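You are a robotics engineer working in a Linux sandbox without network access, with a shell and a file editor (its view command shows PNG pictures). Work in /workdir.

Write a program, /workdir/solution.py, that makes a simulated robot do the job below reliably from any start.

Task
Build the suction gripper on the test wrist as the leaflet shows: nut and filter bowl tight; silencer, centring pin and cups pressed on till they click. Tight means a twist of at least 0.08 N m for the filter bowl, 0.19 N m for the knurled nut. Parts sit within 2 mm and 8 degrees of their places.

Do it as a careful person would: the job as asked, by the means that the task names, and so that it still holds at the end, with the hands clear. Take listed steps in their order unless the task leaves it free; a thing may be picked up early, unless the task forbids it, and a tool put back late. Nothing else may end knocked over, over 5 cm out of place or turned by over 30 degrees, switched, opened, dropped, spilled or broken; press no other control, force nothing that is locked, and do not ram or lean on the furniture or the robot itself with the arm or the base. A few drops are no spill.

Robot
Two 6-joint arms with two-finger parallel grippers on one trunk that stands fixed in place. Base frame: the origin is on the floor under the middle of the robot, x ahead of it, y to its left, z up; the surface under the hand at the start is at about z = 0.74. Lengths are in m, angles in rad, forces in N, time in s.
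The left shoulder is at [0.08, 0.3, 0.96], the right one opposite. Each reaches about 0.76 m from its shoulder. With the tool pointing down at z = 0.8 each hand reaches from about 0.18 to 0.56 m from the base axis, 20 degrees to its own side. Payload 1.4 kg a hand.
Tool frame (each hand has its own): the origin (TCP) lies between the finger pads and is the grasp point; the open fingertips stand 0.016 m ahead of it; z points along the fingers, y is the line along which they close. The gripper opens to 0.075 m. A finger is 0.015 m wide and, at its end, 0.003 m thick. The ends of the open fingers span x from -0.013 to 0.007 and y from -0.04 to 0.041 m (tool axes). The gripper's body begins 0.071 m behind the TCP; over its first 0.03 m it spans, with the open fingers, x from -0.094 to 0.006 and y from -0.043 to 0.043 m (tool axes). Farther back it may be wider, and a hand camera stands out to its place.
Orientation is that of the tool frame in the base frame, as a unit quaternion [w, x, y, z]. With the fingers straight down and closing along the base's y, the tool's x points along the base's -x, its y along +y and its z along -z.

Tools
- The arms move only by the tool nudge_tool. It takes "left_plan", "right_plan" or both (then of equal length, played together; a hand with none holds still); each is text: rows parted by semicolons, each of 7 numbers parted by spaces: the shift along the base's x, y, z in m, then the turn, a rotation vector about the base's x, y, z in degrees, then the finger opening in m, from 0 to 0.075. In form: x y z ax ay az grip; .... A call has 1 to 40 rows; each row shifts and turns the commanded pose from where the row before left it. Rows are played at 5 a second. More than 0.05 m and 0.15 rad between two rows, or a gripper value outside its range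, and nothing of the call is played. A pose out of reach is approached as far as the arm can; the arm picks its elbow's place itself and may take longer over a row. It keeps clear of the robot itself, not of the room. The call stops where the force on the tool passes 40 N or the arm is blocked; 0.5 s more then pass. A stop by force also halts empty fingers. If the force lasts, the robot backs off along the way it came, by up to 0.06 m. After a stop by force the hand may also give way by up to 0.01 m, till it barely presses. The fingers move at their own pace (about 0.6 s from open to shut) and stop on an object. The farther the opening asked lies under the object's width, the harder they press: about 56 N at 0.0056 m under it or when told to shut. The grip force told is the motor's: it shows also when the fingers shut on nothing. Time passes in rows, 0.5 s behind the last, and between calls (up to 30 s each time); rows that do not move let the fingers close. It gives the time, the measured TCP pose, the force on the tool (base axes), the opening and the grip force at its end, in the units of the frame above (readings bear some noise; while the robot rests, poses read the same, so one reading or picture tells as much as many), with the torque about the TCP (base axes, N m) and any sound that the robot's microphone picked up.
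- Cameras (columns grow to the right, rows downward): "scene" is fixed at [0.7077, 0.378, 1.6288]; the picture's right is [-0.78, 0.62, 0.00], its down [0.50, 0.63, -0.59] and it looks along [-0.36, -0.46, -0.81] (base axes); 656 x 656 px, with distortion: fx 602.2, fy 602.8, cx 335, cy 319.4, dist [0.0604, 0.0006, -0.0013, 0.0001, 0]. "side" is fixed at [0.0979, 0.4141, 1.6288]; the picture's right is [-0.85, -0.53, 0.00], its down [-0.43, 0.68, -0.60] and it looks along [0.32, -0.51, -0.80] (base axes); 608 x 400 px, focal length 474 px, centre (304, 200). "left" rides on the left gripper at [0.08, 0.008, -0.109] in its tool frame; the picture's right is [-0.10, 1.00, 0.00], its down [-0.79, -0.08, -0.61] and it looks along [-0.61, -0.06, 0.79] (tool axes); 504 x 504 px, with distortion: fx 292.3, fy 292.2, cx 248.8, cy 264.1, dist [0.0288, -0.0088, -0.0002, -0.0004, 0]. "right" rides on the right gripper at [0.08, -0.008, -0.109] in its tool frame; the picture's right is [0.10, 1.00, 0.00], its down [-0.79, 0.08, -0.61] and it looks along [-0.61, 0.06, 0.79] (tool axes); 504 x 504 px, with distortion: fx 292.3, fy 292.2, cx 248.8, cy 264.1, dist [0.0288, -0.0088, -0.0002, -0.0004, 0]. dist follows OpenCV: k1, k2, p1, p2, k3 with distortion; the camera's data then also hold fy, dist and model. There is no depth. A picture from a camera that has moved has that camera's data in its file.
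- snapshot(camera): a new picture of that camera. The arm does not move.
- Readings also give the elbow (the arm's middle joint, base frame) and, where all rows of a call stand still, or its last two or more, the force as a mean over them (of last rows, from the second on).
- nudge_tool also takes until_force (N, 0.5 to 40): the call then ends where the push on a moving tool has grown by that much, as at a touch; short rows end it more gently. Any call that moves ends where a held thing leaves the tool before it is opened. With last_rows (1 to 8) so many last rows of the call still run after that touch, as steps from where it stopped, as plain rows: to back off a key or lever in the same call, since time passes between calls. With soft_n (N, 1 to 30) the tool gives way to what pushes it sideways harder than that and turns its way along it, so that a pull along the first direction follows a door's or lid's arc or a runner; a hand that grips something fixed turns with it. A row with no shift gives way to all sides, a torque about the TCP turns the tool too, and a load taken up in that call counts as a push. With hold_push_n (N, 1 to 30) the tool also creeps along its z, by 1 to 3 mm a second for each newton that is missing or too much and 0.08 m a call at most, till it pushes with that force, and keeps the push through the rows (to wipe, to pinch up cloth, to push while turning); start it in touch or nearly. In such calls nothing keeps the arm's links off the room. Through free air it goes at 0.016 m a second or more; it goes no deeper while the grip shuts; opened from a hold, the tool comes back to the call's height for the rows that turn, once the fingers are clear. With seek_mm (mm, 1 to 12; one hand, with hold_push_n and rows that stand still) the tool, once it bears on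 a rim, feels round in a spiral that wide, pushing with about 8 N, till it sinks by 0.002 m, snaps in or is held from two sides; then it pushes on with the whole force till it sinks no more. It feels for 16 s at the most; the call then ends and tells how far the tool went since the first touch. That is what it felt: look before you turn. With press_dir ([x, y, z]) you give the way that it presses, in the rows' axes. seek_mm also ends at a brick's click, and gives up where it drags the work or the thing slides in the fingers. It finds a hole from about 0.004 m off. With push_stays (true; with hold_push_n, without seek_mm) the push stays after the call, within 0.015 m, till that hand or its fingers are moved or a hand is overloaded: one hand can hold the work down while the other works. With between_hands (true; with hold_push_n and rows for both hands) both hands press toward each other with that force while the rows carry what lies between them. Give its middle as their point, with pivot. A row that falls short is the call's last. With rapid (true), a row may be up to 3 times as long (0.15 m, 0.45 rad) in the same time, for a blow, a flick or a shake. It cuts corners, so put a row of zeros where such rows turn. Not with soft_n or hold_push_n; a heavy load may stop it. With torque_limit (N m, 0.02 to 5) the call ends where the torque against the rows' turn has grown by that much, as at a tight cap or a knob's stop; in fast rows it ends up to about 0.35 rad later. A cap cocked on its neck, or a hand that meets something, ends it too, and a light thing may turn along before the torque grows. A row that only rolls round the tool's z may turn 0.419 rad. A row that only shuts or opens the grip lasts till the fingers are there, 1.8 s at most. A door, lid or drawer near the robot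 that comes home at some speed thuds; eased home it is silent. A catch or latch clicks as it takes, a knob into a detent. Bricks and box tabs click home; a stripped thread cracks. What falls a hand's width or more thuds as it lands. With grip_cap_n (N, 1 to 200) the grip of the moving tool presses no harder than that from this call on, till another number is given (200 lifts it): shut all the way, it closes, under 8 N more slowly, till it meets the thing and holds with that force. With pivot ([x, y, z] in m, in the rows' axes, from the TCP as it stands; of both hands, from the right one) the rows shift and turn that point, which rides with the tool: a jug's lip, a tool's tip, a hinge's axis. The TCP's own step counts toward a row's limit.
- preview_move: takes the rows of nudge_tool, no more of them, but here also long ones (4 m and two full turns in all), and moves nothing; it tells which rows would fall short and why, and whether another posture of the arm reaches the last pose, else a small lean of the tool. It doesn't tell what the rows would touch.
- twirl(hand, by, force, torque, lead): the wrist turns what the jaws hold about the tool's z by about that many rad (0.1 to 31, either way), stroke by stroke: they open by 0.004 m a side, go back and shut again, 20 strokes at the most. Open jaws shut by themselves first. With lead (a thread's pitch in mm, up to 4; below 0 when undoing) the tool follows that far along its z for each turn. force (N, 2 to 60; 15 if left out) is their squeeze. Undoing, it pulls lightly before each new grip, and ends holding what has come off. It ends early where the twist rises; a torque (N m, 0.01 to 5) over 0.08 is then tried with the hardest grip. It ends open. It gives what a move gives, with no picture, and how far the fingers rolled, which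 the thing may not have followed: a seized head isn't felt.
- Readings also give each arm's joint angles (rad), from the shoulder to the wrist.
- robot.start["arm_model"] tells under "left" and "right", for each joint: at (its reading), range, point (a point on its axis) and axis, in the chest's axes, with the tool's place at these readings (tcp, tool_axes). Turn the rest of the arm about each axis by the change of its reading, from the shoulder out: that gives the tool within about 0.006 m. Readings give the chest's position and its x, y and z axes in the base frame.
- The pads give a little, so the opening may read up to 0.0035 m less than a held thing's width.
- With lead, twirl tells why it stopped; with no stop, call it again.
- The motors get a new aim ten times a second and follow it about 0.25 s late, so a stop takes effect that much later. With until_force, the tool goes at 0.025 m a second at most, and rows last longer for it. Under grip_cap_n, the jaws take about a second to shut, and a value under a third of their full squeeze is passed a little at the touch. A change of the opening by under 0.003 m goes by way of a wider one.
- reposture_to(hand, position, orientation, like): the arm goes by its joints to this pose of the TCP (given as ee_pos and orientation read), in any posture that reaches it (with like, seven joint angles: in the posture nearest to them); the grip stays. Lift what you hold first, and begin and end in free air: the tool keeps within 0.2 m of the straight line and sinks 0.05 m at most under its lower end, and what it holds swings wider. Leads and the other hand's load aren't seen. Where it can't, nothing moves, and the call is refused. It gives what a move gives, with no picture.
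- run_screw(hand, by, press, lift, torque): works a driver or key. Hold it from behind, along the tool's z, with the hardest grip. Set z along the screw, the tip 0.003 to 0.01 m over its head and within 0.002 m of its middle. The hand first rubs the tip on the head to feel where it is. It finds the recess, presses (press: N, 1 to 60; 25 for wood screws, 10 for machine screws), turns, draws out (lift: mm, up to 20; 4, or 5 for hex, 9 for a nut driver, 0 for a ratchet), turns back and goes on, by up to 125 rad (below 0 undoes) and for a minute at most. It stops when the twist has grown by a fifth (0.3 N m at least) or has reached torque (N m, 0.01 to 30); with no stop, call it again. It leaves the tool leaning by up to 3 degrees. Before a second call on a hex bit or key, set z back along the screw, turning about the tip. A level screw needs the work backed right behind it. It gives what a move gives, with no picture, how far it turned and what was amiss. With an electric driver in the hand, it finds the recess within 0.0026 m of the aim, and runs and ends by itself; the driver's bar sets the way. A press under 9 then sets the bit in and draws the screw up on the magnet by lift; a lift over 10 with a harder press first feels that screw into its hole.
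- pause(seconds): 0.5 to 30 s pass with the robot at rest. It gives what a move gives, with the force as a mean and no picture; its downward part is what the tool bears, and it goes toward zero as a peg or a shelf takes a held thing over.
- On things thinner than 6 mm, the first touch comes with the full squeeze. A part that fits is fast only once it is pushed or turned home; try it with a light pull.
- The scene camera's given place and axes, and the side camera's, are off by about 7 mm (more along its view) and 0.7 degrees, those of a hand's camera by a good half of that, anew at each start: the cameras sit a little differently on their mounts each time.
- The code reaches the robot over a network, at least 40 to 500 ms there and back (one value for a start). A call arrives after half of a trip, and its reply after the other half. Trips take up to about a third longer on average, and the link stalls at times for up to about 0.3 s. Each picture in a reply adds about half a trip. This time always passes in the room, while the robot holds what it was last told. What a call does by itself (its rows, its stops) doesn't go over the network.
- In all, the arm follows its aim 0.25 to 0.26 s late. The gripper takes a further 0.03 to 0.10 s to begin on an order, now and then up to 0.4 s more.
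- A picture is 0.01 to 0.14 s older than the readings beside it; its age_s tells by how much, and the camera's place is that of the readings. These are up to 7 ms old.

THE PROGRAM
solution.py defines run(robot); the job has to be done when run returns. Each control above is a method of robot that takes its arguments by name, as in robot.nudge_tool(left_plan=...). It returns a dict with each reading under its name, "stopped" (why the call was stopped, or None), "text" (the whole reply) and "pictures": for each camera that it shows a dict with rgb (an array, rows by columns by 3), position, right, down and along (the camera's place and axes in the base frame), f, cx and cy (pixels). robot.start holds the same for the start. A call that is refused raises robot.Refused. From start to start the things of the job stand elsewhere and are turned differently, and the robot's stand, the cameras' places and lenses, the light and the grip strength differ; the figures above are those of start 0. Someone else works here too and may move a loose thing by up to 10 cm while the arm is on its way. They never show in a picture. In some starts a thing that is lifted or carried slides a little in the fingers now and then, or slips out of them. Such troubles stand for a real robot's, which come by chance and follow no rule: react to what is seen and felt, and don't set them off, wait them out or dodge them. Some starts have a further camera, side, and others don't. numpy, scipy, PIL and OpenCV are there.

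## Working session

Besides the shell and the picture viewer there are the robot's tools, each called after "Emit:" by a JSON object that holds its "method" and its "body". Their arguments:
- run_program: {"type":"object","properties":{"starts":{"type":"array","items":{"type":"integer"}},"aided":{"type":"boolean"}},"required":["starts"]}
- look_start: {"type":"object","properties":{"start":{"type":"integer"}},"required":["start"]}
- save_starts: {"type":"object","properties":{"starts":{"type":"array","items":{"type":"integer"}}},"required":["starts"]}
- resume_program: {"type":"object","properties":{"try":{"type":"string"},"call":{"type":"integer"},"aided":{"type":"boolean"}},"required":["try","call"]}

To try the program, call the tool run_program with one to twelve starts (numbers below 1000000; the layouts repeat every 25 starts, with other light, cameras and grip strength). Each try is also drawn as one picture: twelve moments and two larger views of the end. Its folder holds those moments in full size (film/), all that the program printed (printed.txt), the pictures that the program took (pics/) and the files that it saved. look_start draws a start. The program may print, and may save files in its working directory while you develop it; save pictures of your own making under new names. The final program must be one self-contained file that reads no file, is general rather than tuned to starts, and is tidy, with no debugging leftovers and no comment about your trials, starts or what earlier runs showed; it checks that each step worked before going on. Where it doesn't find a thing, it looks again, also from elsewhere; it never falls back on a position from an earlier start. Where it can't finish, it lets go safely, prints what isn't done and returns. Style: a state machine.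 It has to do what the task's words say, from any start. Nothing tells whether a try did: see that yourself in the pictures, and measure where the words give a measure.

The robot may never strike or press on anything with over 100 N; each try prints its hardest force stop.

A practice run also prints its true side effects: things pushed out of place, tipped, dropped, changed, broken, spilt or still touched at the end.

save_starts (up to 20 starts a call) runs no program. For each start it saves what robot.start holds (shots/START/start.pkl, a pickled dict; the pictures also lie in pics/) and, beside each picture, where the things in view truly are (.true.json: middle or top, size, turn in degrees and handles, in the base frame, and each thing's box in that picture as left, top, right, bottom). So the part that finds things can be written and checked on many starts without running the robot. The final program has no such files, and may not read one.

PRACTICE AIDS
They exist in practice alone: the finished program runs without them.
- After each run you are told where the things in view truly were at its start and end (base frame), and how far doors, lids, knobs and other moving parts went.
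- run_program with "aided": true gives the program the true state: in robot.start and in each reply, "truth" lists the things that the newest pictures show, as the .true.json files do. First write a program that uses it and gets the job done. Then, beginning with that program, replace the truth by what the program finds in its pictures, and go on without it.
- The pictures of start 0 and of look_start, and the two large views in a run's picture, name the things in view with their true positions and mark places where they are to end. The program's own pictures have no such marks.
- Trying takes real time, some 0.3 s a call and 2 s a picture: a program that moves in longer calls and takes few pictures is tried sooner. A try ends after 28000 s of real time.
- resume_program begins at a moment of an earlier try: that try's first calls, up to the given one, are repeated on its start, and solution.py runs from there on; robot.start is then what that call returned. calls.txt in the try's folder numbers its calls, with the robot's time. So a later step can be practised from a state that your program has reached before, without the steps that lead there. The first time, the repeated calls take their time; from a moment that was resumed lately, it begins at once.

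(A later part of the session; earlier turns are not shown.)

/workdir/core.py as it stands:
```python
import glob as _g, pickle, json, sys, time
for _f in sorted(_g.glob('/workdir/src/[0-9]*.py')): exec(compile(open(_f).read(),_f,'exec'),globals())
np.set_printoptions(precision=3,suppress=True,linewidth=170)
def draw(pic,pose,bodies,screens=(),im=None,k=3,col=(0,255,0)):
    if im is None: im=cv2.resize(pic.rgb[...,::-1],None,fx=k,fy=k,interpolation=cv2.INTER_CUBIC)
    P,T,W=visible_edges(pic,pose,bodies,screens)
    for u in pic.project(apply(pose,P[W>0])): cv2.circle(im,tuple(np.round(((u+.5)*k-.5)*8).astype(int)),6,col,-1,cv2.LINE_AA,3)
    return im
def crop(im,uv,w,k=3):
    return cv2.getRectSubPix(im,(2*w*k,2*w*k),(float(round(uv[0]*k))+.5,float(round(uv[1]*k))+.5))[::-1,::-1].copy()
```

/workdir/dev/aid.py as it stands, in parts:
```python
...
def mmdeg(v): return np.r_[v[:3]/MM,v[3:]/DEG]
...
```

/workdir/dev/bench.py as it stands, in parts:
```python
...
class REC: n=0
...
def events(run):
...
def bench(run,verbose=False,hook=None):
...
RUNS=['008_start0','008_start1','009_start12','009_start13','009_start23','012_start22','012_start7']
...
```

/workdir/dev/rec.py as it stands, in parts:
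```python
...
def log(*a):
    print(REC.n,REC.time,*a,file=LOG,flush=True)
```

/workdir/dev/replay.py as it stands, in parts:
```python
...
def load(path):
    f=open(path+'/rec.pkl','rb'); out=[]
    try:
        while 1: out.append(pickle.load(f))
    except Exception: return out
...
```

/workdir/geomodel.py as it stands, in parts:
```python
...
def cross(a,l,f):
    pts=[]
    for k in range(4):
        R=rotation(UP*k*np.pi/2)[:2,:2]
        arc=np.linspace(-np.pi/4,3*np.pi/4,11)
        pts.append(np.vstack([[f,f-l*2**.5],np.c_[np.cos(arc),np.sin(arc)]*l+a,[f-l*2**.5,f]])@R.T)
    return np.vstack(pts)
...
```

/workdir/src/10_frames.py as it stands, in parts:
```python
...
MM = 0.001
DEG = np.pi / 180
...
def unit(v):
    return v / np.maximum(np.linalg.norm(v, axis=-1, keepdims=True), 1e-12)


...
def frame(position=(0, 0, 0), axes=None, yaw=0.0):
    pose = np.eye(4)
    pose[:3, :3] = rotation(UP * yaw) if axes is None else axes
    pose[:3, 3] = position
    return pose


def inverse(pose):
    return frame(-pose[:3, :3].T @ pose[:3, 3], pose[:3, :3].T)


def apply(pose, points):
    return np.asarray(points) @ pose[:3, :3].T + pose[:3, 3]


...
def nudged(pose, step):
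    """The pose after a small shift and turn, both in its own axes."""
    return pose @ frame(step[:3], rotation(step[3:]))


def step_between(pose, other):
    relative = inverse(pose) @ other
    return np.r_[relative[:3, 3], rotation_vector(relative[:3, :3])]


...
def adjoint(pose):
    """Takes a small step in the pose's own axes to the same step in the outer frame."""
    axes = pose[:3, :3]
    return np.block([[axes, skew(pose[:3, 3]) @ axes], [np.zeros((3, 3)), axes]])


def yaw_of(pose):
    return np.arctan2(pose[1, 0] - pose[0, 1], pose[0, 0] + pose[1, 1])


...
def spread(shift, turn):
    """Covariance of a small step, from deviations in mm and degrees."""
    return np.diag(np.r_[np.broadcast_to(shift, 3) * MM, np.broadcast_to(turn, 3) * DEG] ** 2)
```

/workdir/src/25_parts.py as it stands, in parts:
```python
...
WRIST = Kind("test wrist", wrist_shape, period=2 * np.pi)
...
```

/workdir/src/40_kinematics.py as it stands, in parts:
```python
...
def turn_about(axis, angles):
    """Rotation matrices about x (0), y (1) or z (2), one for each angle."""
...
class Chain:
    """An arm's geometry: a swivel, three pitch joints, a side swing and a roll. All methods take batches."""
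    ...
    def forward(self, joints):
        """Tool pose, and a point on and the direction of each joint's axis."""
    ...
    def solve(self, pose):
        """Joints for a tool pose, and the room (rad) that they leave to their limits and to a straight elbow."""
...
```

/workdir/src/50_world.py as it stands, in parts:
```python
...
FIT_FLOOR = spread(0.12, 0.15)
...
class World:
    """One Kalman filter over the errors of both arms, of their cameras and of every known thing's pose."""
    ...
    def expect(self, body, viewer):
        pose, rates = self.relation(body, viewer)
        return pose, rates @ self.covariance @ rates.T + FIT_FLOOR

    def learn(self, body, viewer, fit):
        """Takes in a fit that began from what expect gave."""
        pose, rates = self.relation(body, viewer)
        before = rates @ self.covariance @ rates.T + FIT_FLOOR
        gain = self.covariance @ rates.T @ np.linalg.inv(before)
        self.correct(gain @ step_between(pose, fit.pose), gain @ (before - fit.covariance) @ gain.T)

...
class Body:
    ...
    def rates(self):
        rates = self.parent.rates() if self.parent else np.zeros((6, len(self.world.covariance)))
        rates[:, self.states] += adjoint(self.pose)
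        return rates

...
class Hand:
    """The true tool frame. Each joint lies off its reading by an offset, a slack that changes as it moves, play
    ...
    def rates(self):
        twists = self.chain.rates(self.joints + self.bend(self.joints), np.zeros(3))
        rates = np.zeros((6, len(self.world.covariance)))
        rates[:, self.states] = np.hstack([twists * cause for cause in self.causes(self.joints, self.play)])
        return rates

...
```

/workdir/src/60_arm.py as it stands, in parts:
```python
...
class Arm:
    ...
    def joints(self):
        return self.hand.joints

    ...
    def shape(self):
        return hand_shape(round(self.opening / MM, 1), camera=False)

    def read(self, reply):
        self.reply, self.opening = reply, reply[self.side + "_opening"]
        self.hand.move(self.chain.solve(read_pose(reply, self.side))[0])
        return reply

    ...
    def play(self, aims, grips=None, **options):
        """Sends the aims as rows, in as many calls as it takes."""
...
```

```bash
cd /workdir && export OMP_NUM_THREADS=1 OPENBLAS_NUM_THREADS=1; cat > dev/cams.py <<'E'
"""Camera poses of recorded pictures, free of any arm model -> cams.pkl"""
import sys; sys.path.insert(0,'/workdir/dev')
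from bench import *
os.chdir('/tmp/rp')
Hand.SLACK[:]=.6*DEG; Hand.DOUBT[1]=.6*DEG; Hand.DOUBT[0]=3*DEG
def one(run):
    pics=[]; learn=World.learn; fits=[]
    def spy(self,body,viewer,fit):
        if getattr(body,'kind',None) and body.parent is self.table and fit.support>.42:
            g,c=self.expect(body,viewer); fits.append((body,fit.pose,fit.info,-np.linalg.solve(c,step_between(fit.pose,g))))
        learn(self,body,viewer,fit)
    World.learn=spy
    def hook(cell,arm,pic,seen):
        if sum(f[2][0,0]>0 for f in fits)>=2 and REC.n>1 and not arm.load: pics.append(dict(side=arm.side,q=arm.joints.copy(),play=arm.hand.play.copy(),cam=arm.camera.pose,fits=list(fits)))
        fits.clear()
    cell,out=bench(run,hook=hook); World.learn=learn
    st,_=events(run); bodies=list({f[0] for p in pics for f in p['fits']}); P={}; prior={}
    for b in bodies:
        P[b]=b.pose.copy()
        if b.kind is WRIST: prior[b]=(frame((.493,b.pose[1,3],.74),yaw=-np.pi/2),spread((20,3,.3),(.1,.1,.3)))
        else:
            t=min([t for t in st['truth'] if t['name']==b.kind.name],key=lambda t:np.hypot(*(t['centre'][:2]-b.pose[:2,3])))
            prior[b]=(frame(t['centre'][:2]+[.74],yaw=yaw_of(b.pose)),spread((.35,.35,.3),(.15,.15,2)))
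    n=len(pics); ix={b:slice(6*(n+i),6*(n+i+1)) for i,b in enumerate(bodies)}; N=6*(n+len(bodies))
    for it in range(6):
        H=np.eye(N)*1; g=np.zeros(N)
        for b in bodies: W=np.linalg.inv(prior[b][1]); H[ix[b],ix[b]]+=W; g[ix[b]]+=W@step_between(P[b],prior[b][0])
        for i,p in enumerate(pics):
            for b,pose,info,bb in p['fits']:
                rel=inverse(p['cam'])@P[b]; A=np.zeros((6,N)); A[:,ix[b]]=np.eye(6); A[:,6*i:6*i+6]=-adjoint(inverse(rel))
                K=np.linalg.inv(np.eye(6)+info@FIT_FLOOR)*.5; d=step_between(pose,rel)
                H+=A.T@K@info@A; g+=A.T@K@(bb-info@d)
        x=np.linalg.solve(H,g)
        for i,p in enumerate(pics): p['cam']=nudged(p['cam'],x[6*i:6*i+6])
        for b in bodies: P[b]=nudged(P[b],x[ix[b]])
    C=np.linalg.inv(H); res=[]
    for arm in cell.arms:
        k=[i for i,p in enumerate(pics) if p['side']==arm.side]
        if len(k)>5:
            j=np.concatenate([np.arange(6*i,6*i+6) for i in k])
            res.append(dict(name=run+arm.side[0],chain=arm.chain.__dict__,mount=arm.mount,local=arm.camera.local,q=np.array([pics[i]['q'] for i in k]),play=np.array([pics[i]['play'] for i in k]),cam=np.array([pics[i]['cam'] for i in k]),C=C[np.ix_(j,j)]))
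    print(run,[ (r['name'],len(r['q']),mmdeg(np.median(np.sqrt(r['C'].diagonal()).reshape(-1,6),0)).round(2)) for r in res],P[cell.wrist][:3,3].round(4))
    return res
import multiprocessing as mp
pickle.dump(sum(mp.Pool(2).map(one,RUNS,1),[]),open('/workdir/cams.pkl','wb'))
E
python dev/cams.py
```

```text
008_start0 [('008_start0l', 21, array([0.6 , 0.57, 0.34, 0.11, 0.09, 0.08])), ('008_start0r', 29, array([0.78, 0.83, 0.59, 0.16, 0.13, 0.11]))] [ 0.49 -0.1   0.74]
009_start13 [('009_start13l', 14, array([0.52, 0.55, 0.37, 0.13, 0.1 , 0.09])), ('009_start13r', 13, array([0.5 , 0.52, 0.33, 0.13, 0.1 , 0.08]))] [ 0.49 -0.    0.74]
012_start22 [] [ 0.49 -0.    0.74]
008_start1 [('008_start1r', 14, array([0.77, 0.76, 0.47, 0.14, 0.1 , 0.09]))] [ 0.49 -0.3   0.74]
009_start12 [('009_start12l', 20, array([0.52, 0.52, 0.35, 0.1 , 0.08, 0.08])), ('009_start12r', 15, array([0.35, 0.32, 0.25, 0.06, 0.07, 0.07]))] [ 0.49 -0.    0.74]
009_start23 [('009_start23l', 13, array([0.44, 0.41, 0.32, 0.08, 0.08, 0.07])), ('009_start23r', 20, array([0.42, 0.43, 0.33, 0.1 , 0.08, 0.07]))] [ 0.49 -0.    0.74]
012_start7 [] [ 0.49 -0.05  0.74]
```

```bash
cd /workdir && export OMP_NUM_THREADS=1 OPENBLAS_NUM_THREADS=1; cat > dev/struct.py <<'E'
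import sys; sys.path.insert(0,'/workdir')
from core import *
from scipy.optimize import minimize
D=pickle.load(open('/workdir/cams.pkl','rb'))
def groups(d,off,mount):
    ch=Chain.__new__(Chain); ch.__dict__=d['chain']; G={}; r=[]
    def add(k,M): G.setdefault(k,[]).append(M)
    n=len(d['q'])
    for i,(q,play,cam) in enumerate(zip(d['q'],d['play'],d['cam'])):
        pose,pts,dirs=ch.forward(q+off); c=pose@mount; r.append(step_between(c,cam)); A=adjoint(inverse(c)); J=A@ch.rates(q+off,np.zeros(3))
        lev=-np.cross(dirs,apply(pose,(-0.04,0,-0.1))-pts)[:,2]
        add('off',J); add('play',J*play); add('wplay',J*np.tanh(lev/.01)*[0,0,0,1,1,0]); add('sag',J*lev/(1,.4,.3,.1,.1,1))
        add('gain',J*(q-[0,.6,1.6,.6,1.57,0])); add('quad',J*(q-[0,.6,1.6,.6,1.57,0])**2); add('sin2',np.c_[J*np.sin(2*q),J*np.cos(2*q)])
        add('mount_t',np.eye(6)[:,:3]); add('mount_r',np.eye(6)[:,3:]); add('flange_r',(A@adjoint(pose))[:,3:5]); add('base_r',(A@adjoint(frame(ch.root)))[:,3:5]); add('base_t',A[:,:3])
        add('links',A[:,:3]@unit(np.diff(pts[1:5],axis=0)).T)
        S=np.zeros((6,n,6)); S[:,i]=J; add('slack',S[:,:,:3].reshape(6,-1)); add('wslack',S[:,:,3:].reshape(6,-1))
    return {k:np.vstack(v) for k,v in G.items()},np.concatenate(r)
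base=dict(off=3,play=.15,wplay=.15,sag=.4,gain=.3,quad=.3,sin2=.2,mount_t=2.5,mount_r=.25,flange_r=.5,base_r=.2,base_t=1,links=1,slack=.1,wslack=.15)
U={k:(MM if k in('mount_t','base_t','links') else DEG) for k in base}
def post(d,h):
    G,r=d['G'],d['r']; S=d['C']+sum((h[k]*U[k])**2*d['GG'][k] for k in h); a=np.linalg.solve(S,r)
    return .5*(r@a+np.linalg.slogdet(S)[1]),a
for d in D:
    off=np.zeros(6); mt=np.zeros(3)
    for it in range(4):
        G,r=groups(d,off,nudged(d['mount'],np.r_[mt,0,0,0])); d['G']=G; d['r']=r+G['off']@off+G['mount_t']@mt; d['GG']={k:g@g.T for k,g in G.items()}
        a=post(d,base)[1]; off=(3*DEG)**2*G['off'].T@a; mt=(2.5*MM)**2*G['mount_t'].T@a
def fit(keys):
    def f(x):
        h=dict(zip(keys,np.exp(x))); t=0; g=np.zeros(len(keys))
        for d in D:
            S=d['C']+sum((h[k]*U[k])**2*d['GG'][k] for k in h); Si=np.linalg.inv(S); a=Si@d['r']; t+=.5*(d['r']@a+np.linalg.slogdet(S)[1]); M=Si-np.outer(a,a)
            g+=[(h[k]*U[k])**2*(M*d['GG'][k]).sum() for k in keys]
        return t,g
    s=minimize(f,np.log([base[k] for k in keys]),jac=True,method='L-BFGS-B',bounds=[(-6,3)]*len(keys)); h=dict(zip(keys,np.exp(s.x)))
    print(round(s.fun,1),{k:round(float(v),2) for k,v in h.items()}); return h
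fit(['off','play','wplay','sag','mount_t','mount_r','slack','wslack'])
h=fit(list(base))
for k in h:
    if h[k]>.04 and 'slack' not in k:
        print(k)
        if k in sys.argv[1:]:
            for d in D: print('   ',d['name'],(h[k]**2*U[k]*d['G'][k].T@post(d,h)[1]).round(2))
E
mv dev/struct.py dev/errstruct.py; python dev/errstruct.py off play sag gain flange_r wplay quad
```

```text
-4898.3 {'off': 1.8, 'play': 0.07, 'wplay': 0.22, 'sag': 0.47, 'mount_t': 2.95, 'mount_r': 0.24, 'slack': 0.21, 'wslack': 0.19}
-5605.7 {'off': 1.51, 'play': 0.07, 'wplay': 0.15, 'sag': 0.37, 'gain': 0.09, 'quad': 0.0, 'sin2': 0.0, 'mount_t': 3.08, 'mount_r': 0.0, 'flange_r': 0.2, 'base_r': 0.64, 'base_t': 4.44, 'links': 0.73, 'slack': 0.06, 'wslack': 0.04}
off
    008_start0l [ 0.48 -0.06  0.51 -1.76  1.86  2.11]
    008_start0r [ 0.53  0.12  0.99 -3.74  1.35  5.45]
    008_start1r [-0.28  0.63  0.4   0.81 -1.12 -1.21]
    009_start12l [ 0.38  0.34 -0.37  0.32  1.44 -0.51]
    009_start12r [-0.42  0.32  0.12  1.13 -1.    0.7 ]
    009_start13l [ 0.01  0.56  0.22 -0.62  0.43 -1.59]
    009_start13r [-0.83  0.57  0.   -3.49 -2.5  -1.05]
    009_start23l [ 0.24  0.58 -0.25 -0.35  0.66  2.37]
    009_start23r [-0.72  0.55 -0.16  2.5  -1.85  3.26]
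play
    008_start0l [-0.13 -0.03  0.04 -0.07 -0.03 -0.06]
    008_start0r [-0.08 -0.02  0.01 -0.06 -0.02 -0.14]
    008_start1r [-0.16 -0.03  0.01 -0.07 -0.09 -0.19]
    009_start12l [-0.11  0.01 -0.02 -0.   -0.08 -0.05]
    009_start12r [-0.13  0.02  0.   -0.02 -0.05 -0.03]
    009_start13l [-0.09 -0.01 -0.01  0.   -0.1  -0.03]
    009_start13r [-0.07 -0.   -0.02  0.01 -0.08 -0.02]
    009_start23l [-0.02  0.   -0.01 -0.05 -0.08 -0.05]
    009_start23r [-0.06  0.01 -0.03  0.01 -0.01 -0.01]
wplay
    008_start0l [0.   0.   0.   0.11 0.17 0.  ]
    008_start0r [0.   0.   0.   0.11 0.11 0.  ]
    008_start1r [0.   0.   0.   0.07 0.04 0.  ]
    009_start12l [ 0.    0.    0.   -0.05  0.16  0.  ]
    009_start12r [0.   0.   0.   0.02 0.14 0.  ]
    009_start13l [ 0.    0.    0.   -0.03  0.17  0.  ]
    009_start13r [0.   0.   0.   0.03 0.2  0.  ]
    009_start23l [ 0.    0.    0.   -0.07  0.16  0.  ]
    009_start23r [0.   0.   0.   0.1  0.08 0.  ]
sag
    008_start0l [ 0.    0.25  0.07  0.11  0.37 -0.  ]
    008_start0r [ 0.    0.39  0.07  0.03  0.27 -0.  ]
    008_start1r [ 0.   -0.17 -0.02 -0.06 -0.08  0.  ]
    009_start12l [ 0.    0.14 -0.03  0.42  0.32 -0.  ]
    009_start12r [ 0.    0.19 -0.02  0.29  0.5  -0.  ]
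    009_start13l [ 0.    0.3   0.08  0.29  0.25 -0.  ]
    009_start13r [ 0.    0.22  0.15  0.49  0.2  -0.  ]
    009_start23l [ 0.    0.12  0.03  0.41  0.46 -0.  ]
    009_start23r [ 0.    0.21  0.05  0.33  0.7  -0.  ]
gain
    008_start0l [ 0.04  0.02 -0.01 -0.   -0.04 -0.08]
    008_start0r [ 0.09  0.04 -0.03 -0.08 -0.04  0.01]
    008_start1r [-0.01 -0.04  0.02 -0.01  0.01 -0.03]
    009_start12l [ 0.07  0.03 -0.05 -0.02 -0.07 -0.1 ]
    009_start12r [ 0.05  0.02 -0.01 -0.01 -0.05 -0.09]
    009_start13l [ 0.06  0.02 -0.03 -0.02 -0.05 -0.08]
    009_start13r [ 0.08  0.03 -0.08  0.01 -0.03 -0.06]
    009_start23l [ 0.01  0.02 -0.01 -0.01 -0.05 -0.07]
    009_start23r [ 0.01  0.01  0.05 -0.   -0.09 -0.09]
mount_t
flange_r
    008_start0l [-0.1  -0.28]
    008_start0r [-0.43 -0.3 ]
    008_start1r [-0.23  0.07]
    009_start12l [-0.24  0.25]
    009_start12r [0.15 0.01]
    009_start13l [ 0.06 -0.05]
    009_start13r [0.09 0.03]
    009_start23l [-0.16  0.17]
    009_start23r [-0.08  0.18]
base_r
base_t
links
```

```bash
cd /workdir && export OMP_NUM_THREADS=1 OPENBLAS_NUM_THREADS=1; python - <<'E'
s=open('dev/errstruct.py').read()
s=s.replace("fit(['off','play','wplay','sag','mount_t','mount_r','slack','wslack'])\nh=fit(list(base))","""K=['off','play','wplay','sag','mount_t','mount_r','slack','wslack','base_r','base_t']
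for e in (['gain'],['links'],['flange_r'],['gain','flange_r']): fit(K+e)
h=fit(K)""")
s=s.replace("        print(k)\n","").replace("print('   ',d['name']","print(k,d['name']")
open('dev/errstruct.py','w').write(s)
E
python dev/errstruct.py off base_t base_r mount_t sag
```

```text
-5601.7 {'off': 1.5, 'play': 0.07, 'wplay': 0.15, 'sag': 0.37, 'mount_t': 3.06, 'mount_r': 0.21, 'slack': 0.07, 'wslack': 0.04, 'base_r': 0.65, 'base_t': 4.4, 'gain': 0.09}
-5598.0 {'off': 1.5, 'play': 0.08, 'wplay': 0.16, 'sag': 0.43, 'mount_t': 3.07, 'mount_r': 0.2, 'slack': 0.07, 'wslack': 0.04, 'base_r': 0.64, 'base_t': 4.55, 'links': 0.63}
-5595.1 {'off': 1.5, 'play': 0.08, 'wplay': 0.16, 'sag': 0.44, 'mount_t': 3.01, 'mount_r': 0.07, 'slack': 0.07, 'wslack': 0.04, 'base_r': 0.65, 'base_t': 4.52, 'flange_r': 0.19}
-5601.9 {'off': 1.5, 'play': 0.07, 'wplay': 0.15, 'sag': 0.36, 'mount_t': 3.03, 'mount_r': 0.0, 'slack': 0.07, 'wslack': 0.04, 'base_r': 0.65, 'base_t': 4.4, 'gain': 0.09, 'flange_r': 0.21}
-5595.0 {'off': 1.49, 'play': 0.08, 'wplay': 0.16, 'sag': 0.45, 'mount_t': 3.02, 'mount_r': 0.2, 'slack': 0.07, 'wslack': 0.04, 'base_r': 0.65, 'base_t': 4.52}
off 008_start0l [ 0.51 -0.07  0.58 -1.8   1.86  2.08]
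off 008_start0r [ 0.51 -0.11  0.88 -3.62  1.36  5.38]
off 008_start1r [-0.31  0.74  0.34  0.88 -1.1  -1.19]
off 009_start12l [ 0.41  0.39 -0.55  0.35  1.44 -0.53]
off 009_start12r [-0.43  0.25  0.15  1.16 -0.99  0.67]
off 009_start13l [ 0.03  0.59  0.1  -0.53  0.46 -1.6 ]
off 009_start13r [-0.86  0.7  -0.29 -3.4  -2.51 -1.01]
off 009_start23l [ 0.23  0.55 -0.27 -0.33  0.66  2.35]
off 009_start23r [-0.73  0.47  0.03  2.44 -1.84  3.18]
sag 008_start0l [0.   0.31 0.01 0.13 0.49 0.  ]
sag 008_start0r [ 0.    0.53  0.24  0.01  0.33 -0.  ]
sag 008_start1r [ 0.   -0.29  0.   -0.06 -0.09  0.  ]
sag 009_start12l [ 0.    0.23  0.06  0.44  0.53 -0.  ]
sag 009_start12r [ 0.    0.28 -0.05  0.38  0.71 -0.  ]
sag 009_start13l [0.   0.33 0.13 0.28 0.47 0.  ]
sag 009_start13r [0.   0.26 0.32 0.5  0.41 0.  ]
sag 009_start23l [ 0.    0.18  0.01  0.45  0.6  -0.  ]
sag 009_start23r [ 0.    0.29 -0.08  0.39  0.98 -0.  ]
mount_t 008_start0l [0.94 0.39 3.37]
mount_t 008_start0r [-1.59 -0.38 -0.02]
mount_t 008_start1r [-2.09  2.46 -6.23]
mount_t 009_start12l [1.57 2.33 0.25]
mount_t 009_start12r [-0.93 -0.79  3.38]
mount_t 009_start13l [ 1.73  2.34 -0.66]
mount_t 009_start13r [-1.23  4.24  1.61]
mount_t 009_start23l [-1.83 -0.36 -9.67]
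mount_t 009_start23r [-1.25  1.16 -4.91]
base_r 008_start0l [ 0.01 -0.47]
base_r 008_start0r [ 0.21 -1.16]
base_r 008_start1r [-0.14 -0.27]
base_r 009_start12l [-0.04 -0.59]
base_r 009_start12r [ 0.05 -0.76]
base_r 009_start13l [-0.13 -1.17]
base_r 009_start13r [ 0.03 -1.07]
base_r 009_start23l [-0.04 -0.93]
base_r 009_start23r [ 0.05 -1.15]
base_t 008_start0l [-5.77 -0.59  2.9 ]
base_t 008_start0r [-11.9    1.79   0.79]
base_t 008_start1r [ 5.02  0.65 -0.7 ]
base_t 009_start12l [-1.9  -2.07 -0.26]
base_t 009_start12r [ 4.54  0.76 -0.75]
base_t 009_start13l [-2.46 -1.12  0.4 ]
base_t 009_start13r [-13.61   0.25   0.81]
base_t 009_start23l [-2.64  1.45 -0.66]
base_t 009_start23r [ 8.02  2.3  -3.61]
```

```bash
cd /workdir && export OMP_NUM_THREADS=1 OPENBLAS_NUM_THREADS=1; python - <<'E'
s=open('dev/errstruct.py').read()
s=s.replace("        S=np.zeros((6,n,6))","""        T=A@adjoint(frame(pose[:3,3])); add('tcp_joint',T[:,3:]@dirs[3:5].T); add('tcp_base',T[:,3:]); add('swivel_t',A[:,:3]@turn_about(2,-q[0])[:,:2])
        S=np.zeros((6,n,6))""")
s=s.replace("base=dict(off=3,","base=dict(tcp_joint=1,tcp_base=1,swivel_t=2,off=3,").replace("'base_t','links')","'base_t','links','swivel_t')").replace("base_r=.2,base_t=1","base_r=.6,base_t=5")
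a=s.index("K=['off'")
s=s[:a]+'''K=['off','play','wplay','sag','mount_t','mount_r','slack','wslack']
for e in (['tcp_joint'],['tcp_base'],['base_t'],['base_t','tcp_base'],['base_t','swivel_t'],['base_t','base_r','tcp_base','tcp_joint','swivel_t']): fit(K+e)
# common means and per-column spreads by EM
keys=['off','play','wplay','sag','mount_t','mount_r','base_t','base_r']+sys.argv[1:]
G=[np.hstack([d['G'][k]*U[k] for k in keys]) for d in D]; sd=np.concatenate([[base[k]]*D[0]['G'][k].shape[1] for k in keys])*1.; mu=0*sd
N=[d['C']+(.06*DEG)**2*d['GG']['slack']+(.04*DEG)**2*d['GG']['wslack'] for d in D]; HB=[(g.T@np.linalg.solve(n,g),g.T@np.linalg.solve(n,d['r'])) for g,n,d in zip(G,N,D)]
for it in range(300):
    Cs=[np.linalg.inv(H+np.diag(sd**-2)) for H,b in HB]; X=np.array([C@(b+mu/sd**2) for C,(H,b) in zip(Cs,HB)])
    mu=X.mean(0); sd=np.sqrt(X.var(0)+np.mean([C.diagonal() for C in Cs],0))
i=0
for k in keys: n=D[0]['G'][k].shape[1]; print(k,mu[i:i+n].round(2),sd[i:i+n].round(2)); i+=n
print(X[:,list(range(6))+list(range(30,35))].round(2))
'''
open('dev/errstruct.py','w').write(s)
E
python dev/errstruct.py gain
```

```text
-5010.7 {'off': 1.31, 'play': 0.06, 'wplay': 0.2, 'sag': 0.42, 'mount_t': 3.2, 'mount_r': 0.22, 'slack': 0.18, 'wslack': 0.16, 'tcp_joint': 1.0}
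-5072.9 {'off': 1.49, 'play': 0.07, 'wplay': 0.26, 'sag': 0.4, 'mount_t': 3.25, 'mount_r': 0.22, 'slack': 0.15, 'wslack': 0.17, 'tcp_base': 0.58}
-5370.2 {'off': 1.54, 'play': 0.08, 'wplay': 0.22, 'sag': 0.32, 'mount_t': 3.0, 'mount_r': 0.21, 'slack': 0.07, 'wslack': 0.12, 'base_t': 4.31}
-5494.4 {'off': 1.47, 'play': 0.08, 'wplay': 0.16, 'sag': 0.42, 'mount_t': 3.13, 'mount_r': 0.21, 'slack': 0.08, 'wslack': 0.04, 'base_t': 4.25, 'tcp_base': 0.42}
-5371.3 {'off': 1.53, 'play': 0.08, 'wplay': 0.22, 'sag': 0.3, 'mount_t': 3.02, 'mount_r': 0.22, 'slack': 0.07, 'wslack': 0.12, 'base_t': 4.29, 'swivel_t': 0.84}
-5595.7 {'off': 1.49, 'play': 0.08, 'wplay': 0.16, 'sag': 0.44, 'mount_t': 3.01, 'mount_r': 0.2, 'slack': 0.07, 'wslack': 0.04, 'base_t': 4.52, 'base_r': 0.65, 'tcp_base': 0.08, 'tcp_joint': 0.03, 'swivel_t': 0.15}
off [-0.08  0.23  0.39 -0.49 -0.1   1.27] [0.48 0.04 0.34 1.94 1.48 2.29]
play [-0.11 -0.02 -0.01 -0.07 -0.07 -0.07] [0.04 0.02 0.   0.01 0.02 0.04]
wplay [0.   0.   0.   0.04 0.13 0.  ] [0.15 0.15 0.15 0.01 0.01 0.15]
sag [ 0.    0.27 -0.12  0.18 -0.27 -0.15] [0.4  0.02 0.03 0.02 0.08 0.4 ]
mount_t [-0.02  1.17 -1.47] [1.34 1.72 4.19]
mount_r [-0.04 -0.05  0.23] [0.22 0.14 0.19]
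base_t [-1.77  0.45 -0.67] [7.17 1.49 2.08]
base_r [ 0.02 -0.88] [0.08 0.19]
gain [ 0.1   0.02 -0.15 -0.2  -0.46 -0.06] [0.01 0.02 0.03 0.01 0.02 0.  ]
[[  0.43   0.22   0.57  -1.68   1.8    2.29  -6.09  -0.35   2.82  -0.03  -0.65]
 [  0.57   0.22   1.02  -3.45   1.38   5.76 -12.06   2.03   1.45   0.16  -1.14]
 [ -0.33   0.23   0.48   1.28  -1.25  -0.91   6.22   0.84  -1.34  -0.02  -0.72]
 [  0.37   0.23  -0.21   0.29   1.41  -0.32  -1.44  -2.14  -1.17  -0.03  -0.64]
 [ -0.39   0.23   0.36   1.05  -0.96   0.85   4.82   0.94  -1.35   0.06  -0.85]
 [ -0.01   0.24   0.54  -0.63   0.43  -1.48  -1.63  -1.47  -0.16  -0.02  -1.02]
 [ -0.79   0.25   0.37  -3.36  -2.5   -0.81 -12.68   0.87  -0.51  -0.    -0.97]
 [  0.18   0.23   0.13  -0.4    0.62   2.62  -1.79   0.95  -1.17  -0.01  -0.9 ]
 [ -0.72   0.23   0.21   2.53  -1.87   3.43   8.72   2.34  -4.57   0.04  -1.06]]
```

```bash
cd /workdir && export OMP_NUM_THREADS=1 OPENBLAS_NUM_THREADS=1; python dev/errstruct.py | sed -n 7,14p
```

```text
off [-0.07  0.35  0.12 -0.51 -0.09  1.29] [0.51 0.04 0.38 1.95 1.49 2.28]
play [-0.11 -0.02 -0.01 -0.07 -0.08 -0.09] [0.04 0.02 0.01 0.01 0.03 0.05]
wplay [0.   0.   0.   0.03 0.16 0.  ] [0.15 0.15 0.15 0.02 0.01 0.15]
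sag [ 0.    0.33 -0.01  0.34  0.61 -0.11] [0.4  0.01 0.04 0.06 0.15 0.4 ]
mount_t [ 0.01  1.04 -1.24] [1.35 1.69 4.19]
mount_r [-0.08 -0.07  0.24] [0.21 0.16 0.18]
base_t [-2.29  0.48 -0.05] [7.18 1.31 2.13]
base_r [ 0.  -0.9] [0.08 0.18]
```

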